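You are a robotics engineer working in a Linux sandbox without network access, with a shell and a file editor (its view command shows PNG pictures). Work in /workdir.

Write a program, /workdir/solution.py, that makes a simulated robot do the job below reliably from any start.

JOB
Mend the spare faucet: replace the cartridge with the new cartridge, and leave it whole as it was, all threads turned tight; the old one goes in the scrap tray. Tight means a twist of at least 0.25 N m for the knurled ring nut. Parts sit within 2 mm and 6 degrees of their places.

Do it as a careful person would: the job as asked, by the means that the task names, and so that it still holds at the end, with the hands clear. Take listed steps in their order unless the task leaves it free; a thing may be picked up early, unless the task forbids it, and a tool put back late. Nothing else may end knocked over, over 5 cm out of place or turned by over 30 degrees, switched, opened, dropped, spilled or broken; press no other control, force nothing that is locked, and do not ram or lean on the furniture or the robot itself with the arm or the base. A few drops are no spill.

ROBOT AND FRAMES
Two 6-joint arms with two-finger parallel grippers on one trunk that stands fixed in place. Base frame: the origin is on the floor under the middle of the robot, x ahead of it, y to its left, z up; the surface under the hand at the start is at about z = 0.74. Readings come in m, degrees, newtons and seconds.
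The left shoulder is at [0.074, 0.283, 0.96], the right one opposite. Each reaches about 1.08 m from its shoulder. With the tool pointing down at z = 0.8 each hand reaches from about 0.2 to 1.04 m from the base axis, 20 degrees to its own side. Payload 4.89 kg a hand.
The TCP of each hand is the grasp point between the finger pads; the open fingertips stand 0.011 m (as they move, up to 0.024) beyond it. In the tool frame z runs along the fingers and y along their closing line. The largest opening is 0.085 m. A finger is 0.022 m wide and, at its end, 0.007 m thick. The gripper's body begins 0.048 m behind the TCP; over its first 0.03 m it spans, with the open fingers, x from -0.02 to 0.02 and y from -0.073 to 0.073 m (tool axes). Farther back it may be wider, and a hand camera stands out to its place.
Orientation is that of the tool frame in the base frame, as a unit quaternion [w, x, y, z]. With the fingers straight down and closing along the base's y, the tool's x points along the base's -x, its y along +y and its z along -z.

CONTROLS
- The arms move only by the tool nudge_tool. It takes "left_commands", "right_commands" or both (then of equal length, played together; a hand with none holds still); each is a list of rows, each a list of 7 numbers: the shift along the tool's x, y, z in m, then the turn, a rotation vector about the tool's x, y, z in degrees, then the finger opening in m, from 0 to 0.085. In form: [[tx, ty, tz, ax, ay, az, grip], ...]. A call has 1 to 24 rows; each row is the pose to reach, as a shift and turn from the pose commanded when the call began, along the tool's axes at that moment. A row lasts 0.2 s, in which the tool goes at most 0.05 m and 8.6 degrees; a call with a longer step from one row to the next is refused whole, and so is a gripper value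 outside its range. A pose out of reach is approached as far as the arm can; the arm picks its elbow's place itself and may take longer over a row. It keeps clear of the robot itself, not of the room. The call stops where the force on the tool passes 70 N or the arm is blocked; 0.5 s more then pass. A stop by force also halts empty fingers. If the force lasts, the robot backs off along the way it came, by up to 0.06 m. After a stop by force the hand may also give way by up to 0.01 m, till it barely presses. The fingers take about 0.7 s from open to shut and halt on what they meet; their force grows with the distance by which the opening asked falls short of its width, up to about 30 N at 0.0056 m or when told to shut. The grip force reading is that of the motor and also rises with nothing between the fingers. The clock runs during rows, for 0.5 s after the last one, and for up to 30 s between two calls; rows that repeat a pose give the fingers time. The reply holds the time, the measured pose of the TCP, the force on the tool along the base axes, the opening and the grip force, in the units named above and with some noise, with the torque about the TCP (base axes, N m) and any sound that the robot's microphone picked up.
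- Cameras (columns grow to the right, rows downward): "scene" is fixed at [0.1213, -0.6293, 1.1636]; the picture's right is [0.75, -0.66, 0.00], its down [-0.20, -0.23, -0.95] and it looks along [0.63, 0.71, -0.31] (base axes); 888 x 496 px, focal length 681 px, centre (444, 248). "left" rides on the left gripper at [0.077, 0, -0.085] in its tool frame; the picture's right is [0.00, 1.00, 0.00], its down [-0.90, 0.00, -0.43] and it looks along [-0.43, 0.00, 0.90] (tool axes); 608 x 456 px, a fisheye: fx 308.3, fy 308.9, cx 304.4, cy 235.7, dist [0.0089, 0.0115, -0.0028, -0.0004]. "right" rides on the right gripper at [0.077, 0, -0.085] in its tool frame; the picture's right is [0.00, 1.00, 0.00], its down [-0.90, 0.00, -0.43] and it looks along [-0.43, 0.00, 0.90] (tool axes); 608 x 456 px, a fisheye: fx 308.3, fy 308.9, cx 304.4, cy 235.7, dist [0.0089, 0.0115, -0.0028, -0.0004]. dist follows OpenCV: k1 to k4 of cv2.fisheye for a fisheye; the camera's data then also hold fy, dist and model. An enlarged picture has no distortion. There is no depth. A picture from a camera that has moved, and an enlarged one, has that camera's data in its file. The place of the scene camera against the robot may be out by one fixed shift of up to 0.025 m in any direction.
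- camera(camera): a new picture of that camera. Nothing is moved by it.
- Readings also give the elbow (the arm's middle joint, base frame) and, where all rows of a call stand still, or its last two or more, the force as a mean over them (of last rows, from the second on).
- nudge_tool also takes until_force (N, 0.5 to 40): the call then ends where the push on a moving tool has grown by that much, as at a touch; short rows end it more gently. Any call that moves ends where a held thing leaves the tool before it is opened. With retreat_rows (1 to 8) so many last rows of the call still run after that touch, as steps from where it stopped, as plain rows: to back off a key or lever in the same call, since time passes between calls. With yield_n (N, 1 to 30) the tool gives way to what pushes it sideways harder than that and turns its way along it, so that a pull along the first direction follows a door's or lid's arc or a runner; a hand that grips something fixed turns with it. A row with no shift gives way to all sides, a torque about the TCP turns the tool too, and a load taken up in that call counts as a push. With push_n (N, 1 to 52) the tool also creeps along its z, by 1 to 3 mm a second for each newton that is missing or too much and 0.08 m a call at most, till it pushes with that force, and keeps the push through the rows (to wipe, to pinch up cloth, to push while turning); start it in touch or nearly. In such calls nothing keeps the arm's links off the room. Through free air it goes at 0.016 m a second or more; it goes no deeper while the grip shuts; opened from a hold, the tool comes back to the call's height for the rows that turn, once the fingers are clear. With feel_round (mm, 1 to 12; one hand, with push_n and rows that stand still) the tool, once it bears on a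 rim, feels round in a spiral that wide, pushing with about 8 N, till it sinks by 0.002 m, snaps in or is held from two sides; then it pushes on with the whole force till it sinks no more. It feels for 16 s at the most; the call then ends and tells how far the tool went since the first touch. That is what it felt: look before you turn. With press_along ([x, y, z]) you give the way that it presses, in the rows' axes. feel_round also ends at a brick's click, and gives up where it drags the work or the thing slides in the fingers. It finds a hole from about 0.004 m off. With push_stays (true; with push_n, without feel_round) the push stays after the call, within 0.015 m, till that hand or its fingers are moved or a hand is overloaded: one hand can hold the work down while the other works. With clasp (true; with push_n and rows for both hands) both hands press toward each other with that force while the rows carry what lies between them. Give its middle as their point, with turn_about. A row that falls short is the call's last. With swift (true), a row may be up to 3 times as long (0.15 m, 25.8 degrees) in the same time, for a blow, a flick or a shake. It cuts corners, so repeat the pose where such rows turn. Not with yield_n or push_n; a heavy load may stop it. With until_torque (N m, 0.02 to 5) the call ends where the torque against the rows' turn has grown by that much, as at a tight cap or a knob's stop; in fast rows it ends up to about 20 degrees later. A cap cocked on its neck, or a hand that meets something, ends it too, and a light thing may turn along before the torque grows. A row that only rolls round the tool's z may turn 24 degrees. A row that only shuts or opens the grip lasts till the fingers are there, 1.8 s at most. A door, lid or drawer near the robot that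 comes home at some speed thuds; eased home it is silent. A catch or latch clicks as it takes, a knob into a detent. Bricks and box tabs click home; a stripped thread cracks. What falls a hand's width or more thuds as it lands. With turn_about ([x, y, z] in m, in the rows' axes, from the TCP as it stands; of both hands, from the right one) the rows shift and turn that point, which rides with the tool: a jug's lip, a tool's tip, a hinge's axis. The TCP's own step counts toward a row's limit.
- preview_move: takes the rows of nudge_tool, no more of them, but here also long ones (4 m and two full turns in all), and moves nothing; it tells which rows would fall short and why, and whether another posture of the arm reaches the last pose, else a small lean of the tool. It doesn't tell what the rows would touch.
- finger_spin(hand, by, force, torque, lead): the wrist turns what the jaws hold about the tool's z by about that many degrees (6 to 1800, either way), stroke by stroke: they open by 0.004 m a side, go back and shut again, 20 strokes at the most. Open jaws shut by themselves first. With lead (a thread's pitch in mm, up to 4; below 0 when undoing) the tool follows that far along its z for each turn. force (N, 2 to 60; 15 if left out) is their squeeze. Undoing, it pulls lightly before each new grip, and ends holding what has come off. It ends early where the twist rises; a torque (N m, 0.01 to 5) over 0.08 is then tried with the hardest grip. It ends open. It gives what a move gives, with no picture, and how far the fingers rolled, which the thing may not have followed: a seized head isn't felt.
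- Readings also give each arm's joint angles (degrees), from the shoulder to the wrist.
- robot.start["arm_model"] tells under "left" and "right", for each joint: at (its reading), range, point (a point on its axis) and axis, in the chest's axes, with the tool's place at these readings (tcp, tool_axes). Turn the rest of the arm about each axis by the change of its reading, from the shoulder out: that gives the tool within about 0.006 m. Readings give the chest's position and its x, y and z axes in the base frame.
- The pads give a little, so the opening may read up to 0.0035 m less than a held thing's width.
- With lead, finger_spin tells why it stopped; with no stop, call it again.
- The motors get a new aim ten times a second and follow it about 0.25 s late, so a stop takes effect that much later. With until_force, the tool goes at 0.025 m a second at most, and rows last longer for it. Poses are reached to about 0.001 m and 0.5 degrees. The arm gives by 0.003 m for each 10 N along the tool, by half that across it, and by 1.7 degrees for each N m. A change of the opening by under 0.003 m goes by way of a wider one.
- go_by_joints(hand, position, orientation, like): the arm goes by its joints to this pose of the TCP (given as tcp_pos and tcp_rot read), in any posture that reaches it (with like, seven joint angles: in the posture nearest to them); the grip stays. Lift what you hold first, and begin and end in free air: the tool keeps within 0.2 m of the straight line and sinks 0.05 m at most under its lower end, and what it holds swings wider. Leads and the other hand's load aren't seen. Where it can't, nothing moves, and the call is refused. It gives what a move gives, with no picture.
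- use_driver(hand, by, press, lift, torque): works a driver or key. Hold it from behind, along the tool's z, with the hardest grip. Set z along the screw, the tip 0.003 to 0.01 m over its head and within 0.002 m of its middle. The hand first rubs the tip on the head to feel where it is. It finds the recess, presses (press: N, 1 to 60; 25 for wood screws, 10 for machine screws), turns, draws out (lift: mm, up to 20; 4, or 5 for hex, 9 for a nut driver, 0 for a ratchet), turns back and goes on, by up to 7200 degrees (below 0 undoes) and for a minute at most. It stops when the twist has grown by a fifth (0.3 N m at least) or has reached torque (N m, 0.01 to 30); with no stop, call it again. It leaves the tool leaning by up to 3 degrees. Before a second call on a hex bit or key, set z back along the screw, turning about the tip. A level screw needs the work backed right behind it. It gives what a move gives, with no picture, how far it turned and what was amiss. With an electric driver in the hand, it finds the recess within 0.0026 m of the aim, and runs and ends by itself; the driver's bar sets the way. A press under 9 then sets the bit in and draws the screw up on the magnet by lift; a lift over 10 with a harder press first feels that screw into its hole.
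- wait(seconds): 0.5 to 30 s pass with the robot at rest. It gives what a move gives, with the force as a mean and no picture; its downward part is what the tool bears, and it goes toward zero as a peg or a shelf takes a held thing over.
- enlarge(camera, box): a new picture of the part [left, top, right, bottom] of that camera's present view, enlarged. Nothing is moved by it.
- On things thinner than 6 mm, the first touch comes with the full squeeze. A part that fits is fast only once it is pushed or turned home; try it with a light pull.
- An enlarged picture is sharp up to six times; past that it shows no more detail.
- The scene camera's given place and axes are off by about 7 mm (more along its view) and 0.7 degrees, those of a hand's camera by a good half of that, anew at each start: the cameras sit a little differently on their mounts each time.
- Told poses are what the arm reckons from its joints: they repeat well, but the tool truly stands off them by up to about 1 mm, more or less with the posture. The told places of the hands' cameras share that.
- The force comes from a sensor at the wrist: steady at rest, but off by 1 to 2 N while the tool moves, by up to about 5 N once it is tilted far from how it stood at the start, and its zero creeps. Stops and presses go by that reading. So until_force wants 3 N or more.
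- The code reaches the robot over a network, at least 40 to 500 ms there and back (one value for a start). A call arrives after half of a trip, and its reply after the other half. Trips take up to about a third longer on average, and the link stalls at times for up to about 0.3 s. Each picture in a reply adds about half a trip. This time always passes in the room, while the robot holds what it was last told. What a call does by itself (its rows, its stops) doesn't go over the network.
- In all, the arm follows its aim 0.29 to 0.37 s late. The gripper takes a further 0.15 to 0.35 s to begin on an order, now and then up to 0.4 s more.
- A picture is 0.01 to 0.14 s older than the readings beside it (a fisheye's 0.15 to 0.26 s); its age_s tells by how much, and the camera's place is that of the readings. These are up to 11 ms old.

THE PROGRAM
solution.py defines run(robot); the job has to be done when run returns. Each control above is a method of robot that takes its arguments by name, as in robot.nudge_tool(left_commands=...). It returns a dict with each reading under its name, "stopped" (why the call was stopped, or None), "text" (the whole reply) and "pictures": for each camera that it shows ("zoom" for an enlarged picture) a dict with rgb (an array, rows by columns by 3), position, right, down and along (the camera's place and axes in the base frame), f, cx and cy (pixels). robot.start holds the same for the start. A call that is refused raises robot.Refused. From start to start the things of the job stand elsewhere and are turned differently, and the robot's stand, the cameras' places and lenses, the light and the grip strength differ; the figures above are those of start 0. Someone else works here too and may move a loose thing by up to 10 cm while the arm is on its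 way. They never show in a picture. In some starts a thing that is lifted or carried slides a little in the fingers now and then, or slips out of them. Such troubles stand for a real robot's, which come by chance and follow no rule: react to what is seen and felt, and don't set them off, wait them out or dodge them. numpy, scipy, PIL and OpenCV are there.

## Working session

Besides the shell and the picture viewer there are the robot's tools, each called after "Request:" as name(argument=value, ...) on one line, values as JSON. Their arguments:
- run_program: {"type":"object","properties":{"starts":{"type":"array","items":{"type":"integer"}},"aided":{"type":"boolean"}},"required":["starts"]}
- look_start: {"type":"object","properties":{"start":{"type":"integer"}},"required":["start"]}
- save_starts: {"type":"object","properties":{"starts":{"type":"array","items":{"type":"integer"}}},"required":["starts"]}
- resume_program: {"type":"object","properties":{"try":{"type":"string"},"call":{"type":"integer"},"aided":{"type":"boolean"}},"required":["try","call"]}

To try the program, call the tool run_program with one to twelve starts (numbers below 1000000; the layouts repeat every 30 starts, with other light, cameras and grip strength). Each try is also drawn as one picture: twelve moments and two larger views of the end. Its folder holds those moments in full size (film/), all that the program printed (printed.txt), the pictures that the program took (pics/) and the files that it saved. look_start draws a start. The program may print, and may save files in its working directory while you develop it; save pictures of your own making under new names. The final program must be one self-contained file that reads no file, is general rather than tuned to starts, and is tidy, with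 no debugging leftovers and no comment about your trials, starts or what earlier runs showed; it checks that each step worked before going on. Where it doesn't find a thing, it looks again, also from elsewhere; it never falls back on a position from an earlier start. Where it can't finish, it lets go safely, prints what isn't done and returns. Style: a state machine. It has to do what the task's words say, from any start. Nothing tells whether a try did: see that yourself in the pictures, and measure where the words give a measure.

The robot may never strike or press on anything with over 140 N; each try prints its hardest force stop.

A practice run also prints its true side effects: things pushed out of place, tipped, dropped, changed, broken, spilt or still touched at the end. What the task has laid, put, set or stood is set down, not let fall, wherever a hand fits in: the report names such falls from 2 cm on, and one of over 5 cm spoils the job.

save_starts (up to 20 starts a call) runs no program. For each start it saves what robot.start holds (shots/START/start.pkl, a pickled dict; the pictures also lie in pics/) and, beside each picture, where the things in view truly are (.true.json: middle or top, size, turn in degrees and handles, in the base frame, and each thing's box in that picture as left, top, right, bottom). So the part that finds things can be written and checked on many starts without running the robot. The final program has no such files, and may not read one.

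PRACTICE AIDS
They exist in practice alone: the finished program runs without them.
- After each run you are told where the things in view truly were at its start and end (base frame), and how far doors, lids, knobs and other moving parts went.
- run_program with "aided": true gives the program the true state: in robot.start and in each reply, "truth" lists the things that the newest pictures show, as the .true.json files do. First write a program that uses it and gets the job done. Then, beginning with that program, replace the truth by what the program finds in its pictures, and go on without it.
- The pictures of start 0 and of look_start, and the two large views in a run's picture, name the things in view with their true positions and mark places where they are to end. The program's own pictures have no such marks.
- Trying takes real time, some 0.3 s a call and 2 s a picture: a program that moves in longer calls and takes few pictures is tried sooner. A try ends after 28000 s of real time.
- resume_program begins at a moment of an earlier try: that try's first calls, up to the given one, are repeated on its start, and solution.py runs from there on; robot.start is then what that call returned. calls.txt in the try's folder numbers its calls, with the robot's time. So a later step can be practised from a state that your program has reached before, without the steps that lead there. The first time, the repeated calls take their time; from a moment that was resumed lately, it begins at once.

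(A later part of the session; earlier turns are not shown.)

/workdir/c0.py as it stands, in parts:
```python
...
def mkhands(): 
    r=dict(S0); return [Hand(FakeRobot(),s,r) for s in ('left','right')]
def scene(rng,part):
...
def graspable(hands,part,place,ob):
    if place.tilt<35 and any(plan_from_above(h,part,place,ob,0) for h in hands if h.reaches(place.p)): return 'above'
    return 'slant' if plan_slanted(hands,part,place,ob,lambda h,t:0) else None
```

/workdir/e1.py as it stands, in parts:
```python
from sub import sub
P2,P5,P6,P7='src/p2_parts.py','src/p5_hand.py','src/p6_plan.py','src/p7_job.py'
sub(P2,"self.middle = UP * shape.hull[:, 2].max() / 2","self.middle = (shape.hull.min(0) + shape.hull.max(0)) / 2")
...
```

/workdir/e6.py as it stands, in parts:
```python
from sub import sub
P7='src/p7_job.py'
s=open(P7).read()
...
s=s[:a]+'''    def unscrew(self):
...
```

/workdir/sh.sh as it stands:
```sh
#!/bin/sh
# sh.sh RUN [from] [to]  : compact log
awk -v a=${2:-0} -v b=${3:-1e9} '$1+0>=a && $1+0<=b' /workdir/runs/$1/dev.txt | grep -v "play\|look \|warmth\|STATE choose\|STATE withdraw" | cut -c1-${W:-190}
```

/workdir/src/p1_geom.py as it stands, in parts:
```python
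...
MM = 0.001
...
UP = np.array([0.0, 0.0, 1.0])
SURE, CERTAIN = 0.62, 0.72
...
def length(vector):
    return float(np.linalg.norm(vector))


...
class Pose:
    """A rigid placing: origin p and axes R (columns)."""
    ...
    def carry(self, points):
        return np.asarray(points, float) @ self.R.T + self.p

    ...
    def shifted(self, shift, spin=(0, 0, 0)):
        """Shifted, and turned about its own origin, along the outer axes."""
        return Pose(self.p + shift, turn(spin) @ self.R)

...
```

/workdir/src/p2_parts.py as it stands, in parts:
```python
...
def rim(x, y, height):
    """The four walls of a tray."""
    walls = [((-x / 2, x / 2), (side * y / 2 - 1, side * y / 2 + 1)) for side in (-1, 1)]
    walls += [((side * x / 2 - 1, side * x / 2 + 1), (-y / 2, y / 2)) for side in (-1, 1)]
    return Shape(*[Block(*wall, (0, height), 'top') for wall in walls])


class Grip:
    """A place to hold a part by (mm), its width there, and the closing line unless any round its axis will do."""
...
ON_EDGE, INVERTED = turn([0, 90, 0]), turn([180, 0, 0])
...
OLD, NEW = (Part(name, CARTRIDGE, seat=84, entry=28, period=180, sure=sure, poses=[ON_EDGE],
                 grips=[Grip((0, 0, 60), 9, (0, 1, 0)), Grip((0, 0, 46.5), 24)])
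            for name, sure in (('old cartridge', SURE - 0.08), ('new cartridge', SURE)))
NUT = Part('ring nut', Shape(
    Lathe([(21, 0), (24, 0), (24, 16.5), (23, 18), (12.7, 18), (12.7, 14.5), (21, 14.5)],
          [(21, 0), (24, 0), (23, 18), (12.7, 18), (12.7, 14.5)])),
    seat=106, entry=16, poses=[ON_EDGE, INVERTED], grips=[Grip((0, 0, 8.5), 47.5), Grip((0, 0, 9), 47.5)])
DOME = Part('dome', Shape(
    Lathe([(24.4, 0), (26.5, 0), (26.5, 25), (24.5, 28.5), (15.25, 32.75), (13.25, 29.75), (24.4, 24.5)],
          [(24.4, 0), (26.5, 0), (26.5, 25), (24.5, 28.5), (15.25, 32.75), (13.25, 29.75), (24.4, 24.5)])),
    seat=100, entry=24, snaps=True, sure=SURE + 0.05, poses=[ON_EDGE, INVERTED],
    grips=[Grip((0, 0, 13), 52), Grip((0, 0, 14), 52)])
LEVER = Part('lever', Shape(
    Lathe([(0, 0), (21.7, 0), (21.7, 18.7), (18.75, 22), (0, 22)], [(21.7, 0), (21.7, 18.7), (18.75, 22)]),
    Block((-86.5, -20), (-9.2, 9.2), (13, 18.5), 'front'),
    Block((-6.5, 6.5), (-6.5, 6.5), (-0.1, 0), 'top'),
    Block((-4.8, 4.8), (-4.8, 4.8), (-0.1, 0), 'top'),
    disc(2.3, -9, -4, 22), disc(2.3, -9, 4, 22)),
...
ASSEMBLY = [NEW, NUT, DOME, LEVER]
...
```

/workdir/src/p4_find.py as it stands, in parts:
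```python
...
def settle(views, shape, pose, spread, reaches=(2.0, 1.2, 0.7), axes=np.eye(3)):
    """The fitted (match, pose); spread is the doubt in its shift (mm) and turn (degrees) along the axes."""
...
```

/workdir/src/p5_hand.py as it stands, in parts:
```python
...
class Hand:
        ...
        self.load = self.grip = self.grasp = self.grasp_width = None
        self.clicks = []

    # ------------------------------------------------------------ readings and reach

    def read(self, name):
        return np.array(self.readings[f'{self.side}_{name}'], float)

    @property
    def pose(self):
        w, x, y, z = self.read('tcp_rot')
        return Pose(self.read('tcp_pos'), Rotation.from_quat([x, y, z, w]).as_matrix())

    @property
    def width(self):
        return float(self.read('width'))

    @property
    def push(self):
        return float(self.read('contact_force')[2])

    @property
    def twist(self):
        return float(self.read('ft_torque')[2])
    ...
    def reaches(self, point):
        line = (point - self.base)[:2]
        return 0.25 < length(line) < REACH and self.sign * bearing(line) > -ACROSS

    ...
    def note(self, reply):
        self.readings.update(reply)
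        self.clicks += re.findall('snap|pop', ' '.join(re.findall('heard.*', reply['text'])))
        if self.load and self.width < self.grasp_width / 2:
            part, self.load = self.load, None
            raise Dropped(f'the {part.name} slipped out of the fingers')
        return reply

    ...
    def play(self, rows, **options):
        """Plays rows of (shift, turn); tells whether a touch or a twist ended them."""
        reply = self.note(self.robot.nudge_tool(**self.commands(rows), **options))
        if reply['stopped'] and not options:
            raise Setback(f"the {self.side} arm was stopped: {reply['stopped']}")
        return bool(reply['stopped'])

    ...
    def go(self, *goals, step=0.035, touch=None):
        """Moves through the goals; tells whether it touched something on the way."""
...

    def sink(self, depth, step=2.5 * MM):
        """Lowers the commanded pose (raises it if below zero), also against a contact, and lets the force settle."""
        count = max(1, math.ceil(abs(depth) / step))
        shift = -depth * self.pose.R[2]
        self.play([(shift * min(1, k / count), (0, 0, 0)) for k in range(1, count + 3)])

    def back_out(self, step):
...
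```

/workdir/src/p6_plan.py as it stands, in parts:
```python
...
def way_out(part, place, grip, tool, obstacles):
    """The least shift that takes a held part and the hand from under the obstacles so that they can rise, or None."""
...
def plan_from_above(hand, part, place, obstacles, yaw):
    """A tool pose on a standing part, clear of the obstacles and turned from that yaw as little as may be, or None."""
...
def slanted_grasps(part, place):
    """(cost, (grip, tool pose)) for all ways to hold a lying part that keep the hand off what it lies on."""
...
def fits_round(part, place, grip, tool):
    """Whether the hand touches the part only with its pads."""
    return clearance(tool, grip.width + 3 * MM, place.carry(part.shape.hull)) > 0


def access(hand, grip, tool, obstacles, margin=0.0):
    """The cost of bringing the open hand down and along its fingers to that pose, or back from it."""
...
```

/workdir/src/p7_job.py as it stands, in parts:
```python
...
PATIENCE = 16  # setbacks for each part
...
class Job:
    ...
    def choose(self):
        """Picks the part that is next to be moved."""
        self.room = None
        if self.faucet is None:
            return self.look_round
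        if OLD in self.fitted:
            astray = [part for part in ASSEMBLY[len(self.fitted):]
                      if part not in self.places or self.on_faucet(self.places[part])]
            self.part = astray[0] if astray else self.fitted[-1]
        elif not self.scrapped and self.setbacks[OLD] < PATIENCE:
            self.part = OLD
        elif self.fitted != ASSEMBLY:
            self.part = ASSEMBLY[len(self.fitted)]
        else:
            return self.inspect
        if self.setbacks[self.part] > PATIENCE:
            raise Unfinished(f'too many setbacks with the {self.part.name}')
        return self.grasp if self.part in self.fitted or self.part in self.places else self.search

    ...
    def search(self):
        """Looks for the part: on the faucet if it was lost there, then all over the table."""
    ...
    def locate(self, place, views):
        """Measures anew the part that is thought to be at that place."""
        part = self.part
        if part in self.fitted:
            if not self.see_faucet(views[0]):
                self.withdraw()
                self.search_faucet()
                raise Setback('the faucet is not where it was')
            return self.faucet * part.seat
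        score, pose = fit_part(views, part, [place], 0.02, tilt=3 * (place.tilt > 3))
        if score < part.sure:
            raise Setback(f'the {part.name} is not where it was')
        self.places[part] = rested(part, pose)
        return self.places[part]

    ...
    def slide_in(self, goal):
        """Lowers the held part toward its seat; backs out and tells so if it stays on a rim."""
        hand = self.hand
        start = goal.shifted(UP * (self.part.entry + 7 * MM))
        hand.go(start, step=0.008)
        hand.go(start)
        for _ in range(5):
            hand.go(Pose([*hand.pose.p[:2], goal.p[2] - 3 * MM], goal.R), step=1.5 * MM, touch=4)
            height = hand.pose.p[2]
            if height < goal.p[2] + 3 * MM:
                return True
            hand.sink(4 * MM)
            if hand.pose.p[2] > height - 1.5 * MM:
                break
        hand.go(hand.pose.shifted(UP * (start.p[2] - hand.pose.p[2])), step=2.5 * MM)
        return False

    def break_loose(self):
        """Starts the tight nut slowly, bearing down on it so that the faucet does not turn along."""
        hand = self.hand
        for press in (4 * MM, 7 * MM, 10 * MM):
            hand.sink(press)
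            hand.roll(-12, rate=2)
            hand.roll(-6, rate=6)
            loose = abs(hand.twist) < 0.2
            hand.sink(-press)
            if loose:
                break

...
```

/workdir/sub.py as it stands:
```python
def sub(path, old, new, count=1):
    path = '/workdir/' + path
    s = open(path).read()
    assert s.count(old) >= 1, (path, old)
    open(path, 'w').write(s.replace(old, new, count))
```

```bash
cd /workdir && for x in "030_start100 611" "030_start101 631" "030_start98 732" "032_start107 635" "032_start109 853" "033_start127 915" "030_start98 375" "032_start120 368" "032_start121 481" "033_start123 441" "033_start128 431"; do set -- $x; echo == $1; awk -v a=$2 '$1>=a && /STATE/ {n++} $1>=a && n==1' runs/$1/dev.txt | grep -A1 "until_force': 4} STOP\|faucet 0" | grep "play 4 \|faucet 0\|STOP" | sed "s/{'until_force': 4}//; s/T\[\[.*//; s/lean.*w [0-9.]*//" | cut -c1-150; done
```

```text
== 030_start100
 615.6   faucet 0.91 (689.6 -82.5 740.1 y17.7 t0.0) 
 622.4     play 18  STOP r p[689.7 -82.2 918.4] yaw 17.7  F[-1.1  0.3 -0.1] Tz -0.02
 624.0     play 4   r p[689.4 -82.  918. ] yaw 17.7  F[-3.7 -0.3  6.9] Tz 0.00
 627.7   faucet 0.91 (689.9 -82.2 740.1 y17.8 t0.0) 
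 633.9     play 18  STOP r p[689.4 -82.1 918. ] yaw 17.7  F[-1.4 -0.5  0.2] Tz 0.00
 635.5     play 4   r p[689.2 -82.  917.7] yaw 17.7  F[-2.7 -1.2  6. ] Tz 0.02
 639.2   faucet 0.91 (690.0 -82.3 740.0 y17.8 t0.0) 
 645.1     play 18  STOP r p[691.6 -81.7 920.2] yaw 17.7  F[0.  0.  0.2] Tz -0.01
 646.7     play 4   r p[691.6 -81.6 920.1] yaw 17.7  F[-1.4 -0.6  7.9] Tz -0.01
 650.2   faucet 0.91 (689.8 -82.3 740.0 y17.8 t0.0) 
 656.2     play 18  STOP r p[688.9 -82.1 917.4] yaw 17.7  F[-0.9  0.6  0.4] Tz -0.01
 657.8     play 4   r p[688.5 -82.1 913.6] yaw 17.7  F[-1.6  2.5  0.2] Tz 0.00
 660.2     play 10  STOP r p[688.8 -82.  904.3] yaw 17.7  F[-0.2  1.7 -2.2] Tz 0.02
 661.8     play 4   r p[688.8 -82.  904.3] yaw 17.7  F[-5.2  1.2  7.9] Tz 0.01
== 030_start101
 635.6   faucet 0.93 (764.0 31.0 740.1 y11.4 t0.0) 
 643.5     play 18  STOP l p[764.1  30.5 916.9] yaw 11.7  F[-2.  -0.2 -0.8] Tz -0.01
 645.4     play 4   l p[763.8  30.4 916.4] yaw 11.7  F[-2.4 -0.4  3.6] Tz -0.01
 650.1   faucet 0.91 (764.1 31.0 740.1 y11.4 t0.0) 
 657.6     play 18  STOP l p[764.3  30.4 917.2] yaw 11.3  F[-1.7 -0.4  0.1] Tz -0.04
 659.4     play 4   l p[764.2  30.6 917. ] yaw 11.3  F[-3.4 -1.8  4.7] Tz -0.02
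 664.0   faucet 0.93 (764.1 31.1 740.1 y11.4 t0.0) 
 671.3     play 18  STOP l p[765.2  31.5 918.1] yaw 11.5  F[-1.5 -0.1 -0.5] Tz -0.05
 673.2     play 4   l p[764.6  31.2 917.5] yaw 11.5  F[-3.4 -0.1  3.5] Tz -0.03
 677.8   faucet 0.92 (764.5 31.1 740.1 y11.3 t0.0) 
 687.2     play 17  STOP l p[763.2  31.3 903.1] yaw 11.5  F[-0.5  0.1  0.4] Tz -0.03
 689.1     play 4   l p[763.2  31.3 903.1] yaw 11.6  F[-1.8  0.2  7.2] Tz -0.03
== 030_start98
 736.0   faucet 0.93 (793.7 66.9 740.0 y-29.8 t0.0) 
 743.4     play 18  STOP l p[793.9  67.6 917.7] yaw -29.8  F[-1.   1.   0.3] Tz 0.02
 745.2     play 4   l p[793.7  67.6 917.3] yaw -29.8  F[-2.3  1.5  4.9] Tz 0.02
 749.8   faucet 0.93 (793.6 67.1 740.0 y-29.8 t0.0) 
 757.4     play 18  STOP l p[792.9  66.9 916.6] yaw -29.8  F[-0.2  0.2 -1.2] Tz 0.01
 759.2     play 4   l p[793.1  67.  913. ] yaw -29.8  F[-0.1  0.  -0.8] Tz 0.02
 761.8     play 9  STOP l p[793.1  67.3 904.1] yaw -29.8  F[ 0.4 -0.3 -2. ] Tz 0.02
 763.7     play 4   l p[793.1  67.4 904.1] yaw -29.8  F[-1.9  0.8  6.5] Tz 0.02
== 032_start107
 639.2   faucet 0.92 (626.8 10.9 740.0 y59.3 t0.0) 
 645.8     play 18  STOP l p[625.8   9.6 927.3] yaw 60.9  F[-1.3 -0.4 -0.4] Tz 0.02
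 647.3     play 4   l p[625.5   9.9 926.9] yaw 61.0  F[-2.4  0.2  4.8] Tz 0.03
 651.1   faucet 0.91 (626.7 10.8 740.0 y59.3 t0.0) 
 658.1     play 18  STOP l p[625.2  10.  926.9] yaw 60.9  F[-1.5 -0.2 -0.2] Tz 0.01
 659.7     play 4   l p[625.2  10.2 923.4] yaw 60.9  F[-1.1 -0.1 -1.9] Tz 0.02
 662.2     play 9  STOP l p[625.2  10.5 913.5] yaw 60.5  F[ 0.  -0.3 -1.9] Tz 0.00
 663.7     play 4   l p[625.2  10.5 913.5] yaw 60.5  F[-2.   0.1  7.9] Tz 0.00
== 032_start109
 857.8   faucet 0.90 (696.6 5.4 740.0 y-60.1 t0.0) 
 866.4     play 18  STOP l p[697.3   4.6 916.8] yaw -60.1  F[-1.5 -1.5 -1.3] Tz 0.01
 868.2     play 4   l p[697.    4.7 916.8] yaw -60.1  F[-0.6 -3.8  5.9] Tz 0.00
 872.8   faucet 0.90 (696.5 5.3 740.0 y-60.0 t0.0) 
 882.7     play 18  STOP l p[697.6   4.7 904. ] yaw -60.1  F[-1.3 -1.  -1.4] Tz 0.05
 884.5     play 4   l p[697.6   4.7 904. ] yaw -60.1  F[-3.3 -0.1  7.8] Tz 0.05
== 033_start127
 919.7   faucet 0.88 (660.8 56.9 740.0 y48.2 t0.0) 
 926.8     play 23  STOP l p[661.   56.6 890.7] yaw 48.3  F[-0.6 -0.1  0.2] Tz -0.01
 928.5     play 4   l p[660.8  56.9 890.3] yaw 48.4  F[-3.4 -0.7  6.1] Tz 0.01
 932.9   faucet 0.86 (660.6 56.8 740.0 y48.3 t0.0) 
 940.1     play 24  STOP l p[660.5  56.8 890.3] yaw 48.3  F[-0.2 -0.4 -0.8] Tz -0.03
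 941.8     play 4   l p[660.4  56.9 886.6] yaw 48.3  F[-0.1 -0.5 -0.1] Tz -0.02
 945.6     play 15  STOP l p[659.8  57.2 868.5] yaw 48.3  F[-1.8  0.4 -0.4] Tz -0.02
 947.3     play 4   l p[659.8  57.2 868.5] yaw 48.2  F[-7.8  2.1  8.8] Tz -0.05
== 030_start98
 380.9   faucet 0.94 (793.6 66.9 740.0 y-29.8 t0.0) 
 387.8     play 24  STOP l p[793.1  67.3 925.5] yaw -29.7  F[0.  0.6 0.5] Tz 0.01
 389.6     play 4   l p[793.3  67.3 925.3] yaw -29.7  F[-4.2  2.6  7.6] Tz -0.01
 394.2   faucet 0.95 (793.7 66.9 740.0 y-29.8 t0.0) 
 401.1     play 24  STOP l p[793.8  67.4 926.1] yaw -29.7  F[-0.9  0.6  0.3] Tz 0.02
 402.9     play 4   l p[793.3  67.4 925. ] yaw -30.0  F[-3.5  1.8  5.9] Tz 0.00
 407.5   faucet 0.94 (793.6 67.0 740.0 y-29.8 t0.0) 
 415.0     play 24  STOP l p[791.7  68.9 923.5] yaw -29.9  F[-1.6  0.5 -0.7] Tz 0.04
 416.8     play 4   l p[792.   68.4 920.6] yaw -29.9  F[-2.3  1.3  1. ] Tz 0.02
== 032_start120
 370.8   faucet 0.94 (760.4 109.6 740.0 y28.5 t0.0) 
 382.4     play 10  STOP l p[760.9 109.4 913.2] yaw 28.2  F[ 0.  -0.4  0.1] Tz 0.01
 384.1     play 4   l p[761.1 109.3 912.8] yaw 28.2  F[-0.6 -0.4  7.9] Tz -0.01
 389.2   faucet 0.94 (760.1 109.2 740.0 y28.5 t0.0) 
 400.7     play 2  STOP l p[761.  109.1 913.2] yaw 28.7  F[0.2 0.1 0.2] Tz 0.02
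 402.3     play 4   l p[761.2 109.2 913. ] yaw 28.7  F[-0.8  0.6  9.5] Tz 0.02
== 032_start121
 484.7   faucet 0.90 (752.8 6.8 740.0 y-10.2 t0.0) 
 491.9     play 24  STOP l p[752.4   7.5 924.9] yaw -10.2  F[-0.4  0.6  0. ] Tz 0.00
 493.7     play 4   l p[752.8   7.3 924.9] yaw -10.2  F[-3.6  3.1  5.6] Tz 0.00
 498.1   faucet 0.90 (752.8 6.8 740.0 y-10.2 t0.0) 
== 033_start123
 446.7   faucet 0.86 (673.8 23.5 740.1 y-48.0 t0.0) 
 454.2     play 24  STOP l p[674.4  24.1 924.7] yaw -48.2  F[0.3 1.5 0.2] Tz 0.02
 456.1     play 4   l p[674.1  24.4 924. ] yaw -48.2  F[-0.8  3.2  4.7] Tz 0.01
 461.0   faucet 0.86 (673.9 23.5 740.0 y-48.0 t0.0) 
 468.6     play 24  STOP l p[673.9  23.1 925.3] yaw -48.2  F[0.6 1.6 0.5] Tz -0.01
 470.5     play 4   l p[673.8  23.8 924.6] yaw -48.2  F[0.3 3.8 5.2] Tz 0.02
 475.3   faucet 0.85 (673.8 23.4 740.0 y-48.1 t0.0) 
 482.9     play 24  STOP l p[674.6  23.3 925.3] yaw -48.2  F[0.8 1.2 0.3] Tz 0.01
 484.8     play 4   l p[674.6  23.5 924.7] yaw -48.2  F[-1.7  4.6  6.3] Tz 0.00
 489.6   faucet 0.86 (673.8 23.6 740.0 y-48.0 t0.0) 
 502.1     play 2  STOP l p[673.7  25.2 898.9] yaw -48.2  F[1.8 0.4 0.8] Tz 0.00
 503.9     play 4   l p[673.8  25.1 898.9] yaw -48.2  F[ 0.   1.5 10.6] Tz 0.01
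== 033_start128
 436.1   faucet 0.94 (793.8 66.8 739.9 y-30.0 t0.0) 
 442.4     play 24  STOP l p[793.7  67.  925.6] yaw -30.0  F[0.5 0.2 0.2] Tz 0.01
 444.0     play 4   l p[793.   67.  924.7] yaw -30.0  F[-1.   3.2  6. ] Tz 0.00
 448.0   faucet 0.95 (793.7 66.9 739.9 y-30.0 t0.0) 
 454.7     play 24  STOP l p[792.9  67.6 924.1] yaw -30.3  F[0.2 1.  0.8] Tz 0.00
 456.3     play 4   l p[792.5  67.5 919.6] yaw -30.3  F[-0.2  1.1 -0.1] Tz 0.01
 460.1     play 16  STOP l p[792.6  67.6 901.7] yaw -29.7  F[-1.3  2.6 -0.5] Tz 0.01
 461.7     play 4   l p[792.8  67.6 898.7] yaw -29.7  F[-3.7  3.3  2. ] Tz -0.03
```

```bash
cd /workdir && awk '$1>=612 && $1<=690' runs/033_start132/dev.txt | grep -v "rehearse\|look " | cut -c1-190 | head -40; echo; W=200 ./sh.sh 033_start125 1540 1740 | grep -v "rehearse\|glance" | head -50
```

```text
 613.6     play 1   l p[664.2  65.9 898. ] yaw 19.1 lean 0 w 15.0 F[0.4 1.4 1.4] Tz -0.02
 615.0     play 1   l p[664.   66.  897.2] yaw 19.1 lean 0 w 44.9 F[ 0.1  0.4 -0.2] Tz -0.02
 615.0 STATE check new cartridge
 616.5     play 4   l p[663.9  66.2 940.3] yaw 19.1 lean 0 w 44.9 F[-0.4  0.9 -0.2] Tz -0.04
 618.7     play 7   l p[665.2  65.7 940.4] yaw 69.2 lean 0 w 44.9 F[ 0.4  0.2 -0.1] Tz -0.03
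 619.7   faucet 0.95 (664.5 66.1 740.0 y19.1 t0.0) T[[0.623, 0.052, 0.796] y19.0 t0 z0.74] 0.4s
 619.7   on faucet new cartridge (0.0 -0.0 -0.2 y0.1 t0.3) T[[0.664, 0.066, 0.859] y19.0 t0 z0.824]
 619.7 STATE choose new cartridge
 619.7 STATE grasp ring nut
 622.9     play 7   l p[447.7 186.7 939.3] yaw 39.8 lean 0 w 66.0 F[-0.1  0.4 -0.3] Tz -0.02
 623.9   part ring nut 0.86 (448.1 185.9 740.9 y-0.1 t0.0) mid[448.1 185.9 749.9] T[[0.448, 0.186, 0.749] y215.0 t0 z0.74] 0.2s
 629.8     play 5 {'until_force': 6}  l p[448.5 185.3 818.2] yaw 39.8 lean 0 w 66.0 F[ 0.2 -0.4  0. ] Tz -0.01
 633.9     play 19 {'until_force': 5} STOP l p[448.1 185.5 775. ] yaw 40.4 lean 0 w 66.0 F[-0.7  1.4  0.8] Tz -0.01
 633.9 TROUBLE Setback('the fingers met something on the way to the ring nut') T[[0.502, 0.156, 0.749] y215.0 t0 z0.74]
 633.9 STATE withdraw ring nut
 637.7     play 15   l p[447.4 185.9 939.9] yaw 40.3 lean 0 w 66.0 F[ 0.3  0.1 -0.3] Tz -0.04
 637.7 STATE choose ring nut
 637.7 STATE search ring nut
 639.6     play 6   l p[ 450.3  179.6 1080.2] yaw -0.1 lean 0 w 84.7 F[0.2 0.1 0.1] Tz -0.03
 640.6   tray (741.1 -331.6 740.0 y101.3 t0.0) [0.746, -0.345, 0.75]
 642.8   glance ring nut 0.83 (499.0 156.2 746.0 y0.1 t2.4) T[[0.502, 0.156, 0.749] y215.0 t0 z0.74] 1.3s
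 642.8   warmth 54 [0.01 0.61 0.63]
 646.5     play 8   l p[559.5 191.8 939.6] yaw -59.7 lean 1 w 84.7 F[ 0.4  0.5 -0.4] Tz -0.01
 649.2     play 4   l p[439.3 121.6 939.6] yaw -60.3 lean 0 w 84.7 F[ 0.4  0.2 -0.1] Tz -0.02
 650.3   part ring nut 0.79 (503.2 155.9 739.4 y-0.1 t2.5) mid[502.9 156.1 748.4] T[[0.502, 0.156, 0.749] y215.0 t0 z0.74] 0.4s
 650.3   part ring nut 0.45 (501.4 159.0 759.9 y2.0 t156.3) mid[504.4 157.  751.7] T[[0.502, 0.156, 0.749] y215.0 t0 z0.74] 0.5s
 650.3   part ring nut 0.31 (504.7 153.9 762.6 y90.1 t66.9) mid[506.3 162.  766.1] T[[0.502, 0.156, 0.749] y215.0 t0 z0.74] 0.1s
 650.3   IDENT ring nut 0.79 (502.9 156.1 740.0 y-0.1 t0.0) mid[502.9 156.1 749. ] T[[0.502, 0.156, 0.749] y215.0 t0 z0.74] 5.2s
 650.3   warmth 106 [0.18 0.58 0.61]
 650.3 STATE choose ring nut
 650.3 STATE grasp ring nut
 657.5     play 2   l p[502.2 156.3 940.4] yaw -69.9 lean 0 w 66.0 F[0.4 0.7 0.1] Tz -0.03
 658.5   part ring nut 0.82 (502.9 156.5 741.5 y-0.1 t0.0) mid[502.9 156.5 750.5] T[[0.502, 0.156, 0.749] y215.0 t0 z0.74] 0.2s
 664.5     play 5 {'until_force': 6}  l p[502.9 156.2 818.6] yaw -69.9 lean 0 w 66.0 F[ 0.1  0.7 -0.3] Tz 0.00
 669.0     play 19 {'until_force': 5}  l p[503.1 156.5 764.9] yaw -69.9 lean 0 w 66.0 F[-0.3  0.9 -0.1] Tz 0.00
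 670.1   part ring nut 0.84 (503.2 155.6 740.0 y-0.1 t0.0) mid[503.2 155.6 749. ] T[[0.502, 0.156, 0.749] y215.0 t0 z0.74] 0.2s
 672.4     play 1   l p[503.2 156.5 764.9] yaw -70.0 lean 0 w 47.9 F[0.8 0.6 0.4] Tz 0.00
 672.4 STATE lift ring nut
 672.4   WAY [0. 0. 4.] 0.0s
 673.8     play 3 {'until_force': 4}  l p[503.3 156.7 768.3] yaw -70.0 lean 0 w 47.9 F[ 0.8 -0.1 -0.9] Tz -0.03

1546.5   part new cartridge 0.87 (546.3 -74.7 740.5 y-15.4 t0.0) mid[546.3 -74.7 775. ] T[[0.546, -0.076, 0.775] y-16.0 t0 z0.74] 1.2s
1558.1   part new cartridge 0.91 (546.9 -75.1 739.5 y164.7 t0.0) mid[546.9 -75.1 774. ] T[[0.546, -0.076, 0.775] y-16.0 t0 z0.74] 1.6s
1562.3 STATE lift new cartridge
1562.3   WAY [0. 0. 4.] 0.0s
1568.5 STATE fit new cartridge
1568.5     ['heard: thud']
1572.3   faucet 0.91 (662.0 105.1 740.0 y7.3 t0.0) T[[0.619, 0.099, 0.796] y7.0 t0 z0.74] 0.5s
1572.3   load (0.0 -0.0 74.7 y-180.0 t180.0) world (661.6 105.8 865.6 y7.2 t0.0) match 0.82 T[[0.661, 0.105, 0.9] y7.0 t0 z0.865] 0.8s
1588.3 STATE check new cartridge
1591.9   faucet 0.94 (661.6 105.1 739.9 y7.3 t0.0) T[[0.619, 0.099, 0.796] y7.0 t0 z0.74] 0.5s
1591.9   on faucet new cartridge (-0.0 -0.1 0.1 y0.2 t0.3) T[[0.661, 0.104, 0.859] y9.0 t0 z0.824]
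1591.9 STATE grasp ring nut
1595.7 STATE turn_up ring nut
1595.7   PLAN right [0. 0. 9.] 0.0475 p [ 0.826 -0.366  0.775] yaw 89 lean [50. -1.  0.] j7 117 pad [-4.  0. 20.] stance 0 0.3s
1607.3   part ring nut 0.30 (809.4 -326.9 766.3 y29.4 t103.5) mid[ 809.3 -335.6  764.2] T[[0.714, 0.131, 0.757] y32.0 t157 z0.737] 0.4s
1607.3 TROUBLE Setback('the ring nut is not where it was') T[[0.714, 0.131, 0.757] y32.0 t157 z0.737]
1607.3 STATE search ring nut
1611.4   tray (837.4 -278.9 740.0 y88.2 t0.0) [0.84, -0.277, 0.75]
1631.7   part ring nut 0.48 (627.5 -637.6 763.9 y-50.6 t85.0) mid[ 636.4 -637.   764.6] T[[0.714, 0.131, 0.757] y32.0 t157 z0.737] 0.4s
1631.7   part ring nut 0.49 (657.5 -641.1 754.3 y13.0 t72.6) mid[ 666.  -640.6  757. ] T[[0.714, 0.131, 0.757] y32.0 t157 z0.737] 0.3s
1631.7   part ring nut 0.52 (675.0 -650.0 760.2 y-0.3 t107.4) mid[ 666.4 -650.5  757.5] T[[0.714, 0.131, 0.757] y32.0 t157 z0.737] 0.6s
1631.7   IDENT ring nut 0.52 (675.0 -650.0 767.8 y-0.3 t107.4) mid[ 666.4 -650.5  765.1] T[[0.714, 0.131, 0.757] y32.0 t157 z0.737] 11.0s
1649.2   part ring nut 0.56 (854.0 -226.1 777.6 y-89.7 t91.5) mid[ 853.8 -217.1  777.4] T[[0.714, 0.131, 0.757] y32.0 t157 z0.737] 0.4s
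1649.2   part ring nut 0.65 (884.6 -256.6 779.2 y11.4 t116.0) mid[ 876.5 -256.3  775.2] T[[0.714, 0.131, 0.757] y32.0 t157 z0.737] 0.4s
1649.2   part ring nut 0.60 (877.3 -250.4 751.0 y33.7 t64.7) mid[ 885.4 -250.2  754.9] T[[0.714, 0.131, 0.757] y32.0 t157 z0.737] 0.3s
1649.2   IDENT ring nut 0.65 (884.6 -256.6 779.2 y11.4 t116.0) mid[ 876.5 -256.3  775.2] T[[0.714, 0.131, 0.757] y32.0 t157 z0.737] 10.7s
1649.2 STATE grasp ring nut
1649.2 STATE turn_up ring nut
1649.2   PLAN right [0. 0. 9.] 0.0475 p [ 0.859 -0.256  0.785] yaw -2 lean [ -2. -50.   0.] j7 -4 pad [-4. -0. 20.] stance 0 0.4s
1673.5   part ring nut 0.45 (884.1 -261.0 780.9 y11.6 t116.3) mid[ 876.  -260.7  776.9] T[[0.714, 0.131, 0.757] y32.0 t157 z0.737] 0.6s
1673.5 TROUBLE Setback('the ring nut is not where it was') T[[0.714, 0.131, 0.757] y32.0 t157 z0.737]
1673.5 STATE search ring nut
1678.6   tray (838.5 -277.0 740.0 y90.0 t0.0) [0.84, -0.277, 0.75]
1696.4   part ring nut 0.61 (715.4 128.4 749.0 y144.4 t26.7) mid[712.8 131.4 757.1] T[[0.714, 0.131, 0.757] y32.0 t157 z0.737] 0.4s
1696.4   part ring nut 0.63 (715.3 128.4 749.1 y1.0 t26.3) mid[712.8 131.5 757.1] T[[0.714, 0.131, 0.757] y32.0 t157 z0.737] 0.4s
1696.4   part ring nut 0.86 (716.0 131.1 764.6 y2.3 t157.6) mid[712.5 130.8 756.2] T[[0.714, 0.131, 0.757] y32.0 t157 z0.737] 0.5s
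1696.4   IDENT ring nut 0.86 (716.0 131.1 765.4 y2.3 t157.6) mid[712.5 130.8 757.1] T[[0.714, 0.131, 0.757] y32.0 t157 z0.737] 11.6s
1696.4 STATE grasp ring nut
1712.3 STATE turn_up ring nut
1712.3   PLAN left [0. 0. 9.] 0.0475 p [0.723 0.139 0.774] yaw 73 lean [-44.  37.   0.] j7 56 pad [-8.  0. 20.] stance 90 14.8s
1738.2   part ring nut 0.77 (718.8 131.8 763.1 y2.9 t157.9) mid[715.5 131.4 754.7] T[[0.714, 0.131, 0.757] y32.0 t157 z0.737] 0.8s
1738.2   PLAN left [0. 0. 9.] 0.0475 p [0.723 0.133 0.773] yaw -123 lean [-27.  38.   0.] j7 -130 pad [ 8.  0. 16.] stance 90 9.0s
```

```bash
cd /workdir && python3 - <<'E'
import glob,re,collections,numpy as np
T=collections.defaultdict(list);F=collections.defaultdict(list)
for f in sorted(glob.glob('runs/02[6-9]_*/dev.txt')+glob.glob('runs/03*/dev.txt')):
    state=None
    for l in open(f):
        m=re.search(r'STATE (\w+)',l)
        if m: state=m[1]
        m=re.search(r'(IDENT|part) ([a-z ]+) ([\d.]+) \(.* t([\d.]+)\) mid\[(.*?)\] T\[\[(.*?)\] y\S+ t(\d+)',l)
        if m and (m[1]=='IDENT' or state in('grasp','turn_up','scrap','inspect')):
            mid=np.array(m[5].split(),float); t=np.array(m[6].split(','),float)*1000
            ok=np.linalg.norm((mid-t))<8 and abs(float(m[4])-float(m[7]))<15
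            (T if ok else F)[m[2],m[1]].append((float(m[3]),f.split('/')[1][:12],l.split()[0]))
for k in sorted(T):
    print(k,len(T[k]),'low true',[x[0] for x in sorted(T[k])[:8]],'high false',[x for x in sorted(F[k])[-5:]])
E
```

```text
('dome', 'IDENT') 83 low true [0.48, 0.51, 0.51, 0.66, 0.75, 0.78, 0.79, 0.79] high false [(0.54, '031_start95', '1305.9'), (0.55, '031_start91', '504.1'), (0.58, '027_start77', '206.8'), (0.64, '027_start78', '321.6'), (0.65, '031_start104', '2499.7')]
('dome', 'part') 139 low true [0.74, 0.74, 0.76, 0.77, 0.78, 0.81, 0.81, 0.81] high false [(0.18, '033_start128', '746.4'), (0.19, '026_start73', '726.5'), (0.21, '032_start105', '618.0'), (0.33, '031_start104', '2524.0'), (0.43, '027_start78', '337.2')]
('lever', 'IDENT') 92 low true [0.6, 0.65, 0.66, 0.66, 0.67, 0.68, 0.68, 0.7] high false [(0.64, '028_start90', '1007.4'), (0.64, '028_start90', '744.0'), (0.67, '028_start90', '1124.0'), (0.76, '028_start95', '271.4'), (0.91, '026_start73', '1055.3')]
('lever', 'part') 132 low true [0.5, 0.6, 0.61, 0.77, 0.79, 0.8, 0.81, 0.81] high false [(0.15, '030_start100', '552.9'), (0.32, '028_start90', '1029.7'), (0.43, '028_start90', '1145.6'), (0.49, '028_start90', '765.8'), (0.5, '028_start90', '981.3')]
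('new cartridge', 'IDENT') 42 low true [0.72, 0.73, 0.73, 0.74, 0.75, 0.75, 0.76, 0.76] high false [(0.4, '033_start124', '833.8'), (0.44, '033_start124', '376.5'), (0.44, '033_start124', '602.0'), (0.46, '033_start124', '354.3'), (0.47, '033_start124', '703.0')]
('new cartridge', 'part') 79 low true [0.77, 0.79, 0.8, 0.8, 0.81, 0.81, 0.82, 0.82] high false []
('old cartridge', 'IDENT') 6 low true [0.5, 0.5, 0.74, 0.78, 0.82, 0.88] high false [(0.31, '033_start131', '991.5'), (0.35, '033_start131', '1010.3'), (0.35, '033_start131', '684.1'), (0.52, '033_start131', '943.2'), (0.53, '033_start131', '431.9')]
('old cartridge', 'part') 63 low true [0.81, 0.86, 0.86, 0.86, 0.86, 0.86, 0.87, 0.87] high false [(0.19, '033_start129', '374.1')]
('ring nut', 'IDENT') 31 low true [0.71, 0.73, 0.78, 0.78, 0.78, 0.79, 0.79, 0.79] high false [(0.58, '032_start106', '548.6'), (0.59, '032_start106', '564.5'), (0.62, '033_start125', '600.9'), (0.65, '033_start125', '1649.2'), (0.72, '033_start125', '238.7')]
('ring nut', 'part') 95 low true [0.58, 0.67, 0.71, 0.71, 0.75, 0.75, 0.76, 0.76] high false [(0.16, '030_start97', '358.9'), (0.26, '030_start98', '450.5'), (0.3, '033_start125', '1607.3'), (0.45, '033_start125', '1673.5')]
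```

```bash
cd /workdir && cp -r src src_v2 && python3 - <<'E'
from sub import sub
sub('src/p5_hand.py', "if self.load and self.width < self.grasp_width / 2:", "if self.load and self.width < 0.7 * self.grasp_width:")
sub('src/p5_hand.py', '''    @property
    def push(self):
        return float(self.read('contact_force')[2])
''', '''    @property
    def force(self):
        return self.read('contact_force')

    @property
    def push(self):
        return float(self.force[2])
''')
sub('src/p5_hand.py', '''    def sink(self, depth, step=2.5 * MM):
        """Lowers the commanded pose (raises it if below zero), also against a contact, and lets the force settle."""
        count = max(1, math.ceil(abs(depth) / step))
        shift = -depth * self.pose.R[2]
        self.play([(shift * min(1, k / count), (0, 0, 0)) for k in range(1, count + 3)])
''', '''    def shift(self, way):
        """Shifts the commanded pose, also against a contact, and lets the force settle."""
        count = max(1, math.ceil(length(way) / (2.5 * MM) - 1e-6))
        self.play([(way @ self.pose.R * min(1, k / count), (0, 0, 0)) for k in range(1, count + 3)])

    def sink(self, depth):
        self.shift(-UP * depth)
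''')
sub('src/p2_parts.py', "seat=106, entry=16, poses=[ON_EDGE, INVERTED], grips=[Grip((0, 0, 8.5), 47.5), Grip((0, 0, 9), 47.5)])",
    "seat=106, entry=16, sure=SURE + 0.05, poses=[ON_EDGE, INVERTED],\n    grips=[Grip((0, 0, 8.5), 47.5), Grip((0, 0, 9), 47.5)])")
sub('src/p7_job.py', "        if score < part.sure:\n", "        if score < part.sure - 0.05:\n")
sub('src/p7_job.py', "        elif not self.scrapped and self.setbacks[OLD] < PATIENCE:\n",
    "        elif not self.scrapped and self.setbacks[OLD] < (PATIENCE if self.fitted == ASSEMBLY else PATIENCE / 2):\n")
sub('src/p7_job.py', '''        """Lowers the held part toward its seat; backs out and tells so if it stays on a rim."""
        hand = self.hand
        start = goal.shifted(UP * (self.part.entry + 7 * MM))
        hand.go(start, step=0.008)
        hand.go(start)
        for _ in range(5):
            hand.go(Pose([*hand.pose.p[:2], goal.p[2] - 3 * MM], goal.R), step=1.5 * MM, touch=4)
            height = hand.pose.p[2]
            if height < goal.p[2] + 3 * MM:
                return True
            hand.sink(4 * MM)
            if hand.pose.p[2] > height - 1.5 * MM:
                break
        hand.go(hand.pose.shifted(UP * (start.p[2] - hand.pose.p[2])), step=2.5 * MM)
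        return False
''', '''        """Lowers the held part toward its seat; backs out and tells so if it stays on a rim."""
        hand = self.hand
        start = goal.shifted(UP * (self.part.entry + 7 * MM))
        hand.go(start, step=0.008)
        hand.go(start)
        idle = hand.force
        for _ in range(6):
            hand.go(Pose([*hand.pose.p[:2], goal.p[2] - 3 * MM], goal.R), step=1.5 * MM, touch=4)
            if hand.pose.p[2] < goal.p[2] + 4 * MM:
                return True
            if not self.ease_past(idle):
                break
        hand.go(hand.pose.shifted(UP * (start.p[2] - hand.pose.p[2])), step=2.5 * MM)
        return False

    def ease_past(self, idle):
        """Presses the caught part lightly and gives way where a chamfer pushes it aside; tells whether it sinks."""
        hand = self.hand
        below = hand.pose.p[2] - 1.5 * MM
        hand.sink(4 * MM)
        for _ in range(3):
            aside = (hand.force - idle) * [1, 1, 0]
            if hand.pose.p[2] < below or length(aside) < 1.5:
                break
            hand.shift(aside / length(aside) * MM)
        return hand.pose.p[2] < below
''')
E
grep -n "sink(.*step" src/*.py
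cat > c2.py <<'E'
exec(open('/workdir/c0.py').read())
hands=mkhands(); rng=np.random.default_rng(int(sys.argv[1])); out=[]; t0=time.time(); i=0
def quick(part,place,ob):
    if place.tilt<35 and any(plan_from_above(h,part,place,ob,0) for h in hands if h.reaches(place.p)): return True
    o=[(c,(g,t)) for c,(g,t) in slanted_grasps(part,place)]; rng.shuffle(o)
    for c,(g,t) in o[:300]:
        if fits_round(part,place,g,t) and any(access(h,g,t,ob)<math.inf for h in hands) and way_out(part,place,g,t,ob) is not None: return True
while time.time()-t0<480:
    part=[NEW,NUT,DOME,LEVER][i%4]
    fa,fitted,ob,loc,k,on=scene(rng,part); place=fa*loc; m=loc.carry(part.middle)
    if abs(m[1])>0.066 : continue
    i+=1
    if quick(part,place,ob): continue
    g=graspable(hands,part,place,ob)
    if g is None:
        out.append((part.name,(fa.p,fa.R),[p.name for p in fitted],(loc.p,loc.R),g,on))
        print(part.name,'tilt %.0f'%loc.tilt,'plate' if on else 'table',(m*1000).round(),g,flush=True)
print('of',i)
pickle.dump(out,open('cov%s.pkl'%sys.argv[1],'wb'))
E
(OMP_NUM_THREADS=1 timeout 570 python3 c2.py 3 > o1.txt 2>&1 &  OMP_NUM_THREADS=1 timeout 570 python3 c2.py 4 > o2.txt 2>&1; wait); cat o1.txt o2.txt | sort
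```

```text
dome tilt 180 plate [ 30. -45.  28.] None
dome tilt 90 plate [-72.  38.  38.] None
lever tilt 0 plate [ 44. -19.  23.] None
lever tilt 0 plate [-10. -46.  23.] None
lever tilt 0 plate [-38. -62.  23.] None
lever tilt 0 plate [-76. -17.  23.] None
lever tilt 0 plate [-78.  59.  23.] None
lever tilt 180 plate [ 1. 65. 23.] None
lever tilt 180 plate [ 12. -44.  23.] None
lever tilt 180 plate [-23. -38.  23.] None
lever tilt 180 plate [-30.  36.  23.] None
lever tilt 180 plate [-52. -38.  23.] None
lever tilt 180 plate [-63.  49.  23.] None
lever tilt 180 plate [-68. -26.  23.] None
lever tilt 90 plate [ -9. -50.  29.] None
lever tilt 90 plate [ 21. -45.  29.] None
lever tilt 90 plate [ 38. -17.  29.] None
lever tilt 90 plate [-30. -27.  29.] None
lever tilt 90 plate [-32. -41.  29.] None
lever tilt 90 plate [-33.  54.  29.] None
lever tilt 90 plate [-44.  58.  29.] None
lever tilt 90 plate [-45. -59.  29.] None
lever tilt 90 plate [-55. -47.  29.] None
lever tilt 90 plate [-74.  65.  29.] None
lever tilt 90 plate [-77.  46.  29.] None
lever tilt 90 plate [-83.  17.  29.] None
new cartridge tilt 90 plate [ -7. -45.  29.] None
new cartridge tilt 90 plate [ 17. -62.  29.] None
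new cartridge tilt 90 plate [ 28. -58.  29.] None
new cartridge tilt 90 plate [-17. -63.  29.] None
new cartridge tilt 90 plate [-41.  38.  29.] None
new cartridge tilt 90 plate [-56.  22.  29.] None
new cartridge tilt 90 plate [-68.  26.  29.] None
new cartridge tilt 90 plate [-68. -44.  29.] None
new cartridge tilt 90 plate [-73.  36.  29.] None
new cartridge tilt 90 plate [-79. -11.  29.] None
new cartridge tilt 90 plate [-81. -21.  29.] None
new cartridge tilt 90 plate [44. 43. 29.] None
new cartridge tilt 90 table [-104.   21.   17.] None
new cartridge tilt 90 table [-104.  -34.   17.] None
new cartridge tilt 90 table [-110.  -28.   17.] None
new cartridge tilt 90 table [-114.  -20.   17.] None
new cartridge tilt 90 table [-115.   13.   17.] None
new cartridge tilt 90 table [-118.   32.   17.] None
new cartridge tilt 90 table [-119.   12.   17.] None
new cartridge tilt 90 table [-122.   -2.   17.] None
new cartridge tilt 90 table [-129.   54.   17.] None
new cartridge tilt 90 table [-132.    8.   17.] None
new cartridge tilt 90 table [-138.  -57.   17.] None
new cartridge tilt 90 table [-139.   21.   17.] None
of 228
of 280
ring nut tilt 0 plate [-48. -19.  21.] None
ring nut tilt 0 plate [-57.  -2.  21.] None
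ring nut tilt 180 plate [-58.  -8.  21.] None
ring nut tilt 180 plate [-58. -12.  21.] None
ring nut tilt 180 plate [-63.  -4.  21.] None
ring nut tilt 90 plate [-52.  45.  36.] None
ring nut tilt 90 plate [-76.  34.  36.] None
```

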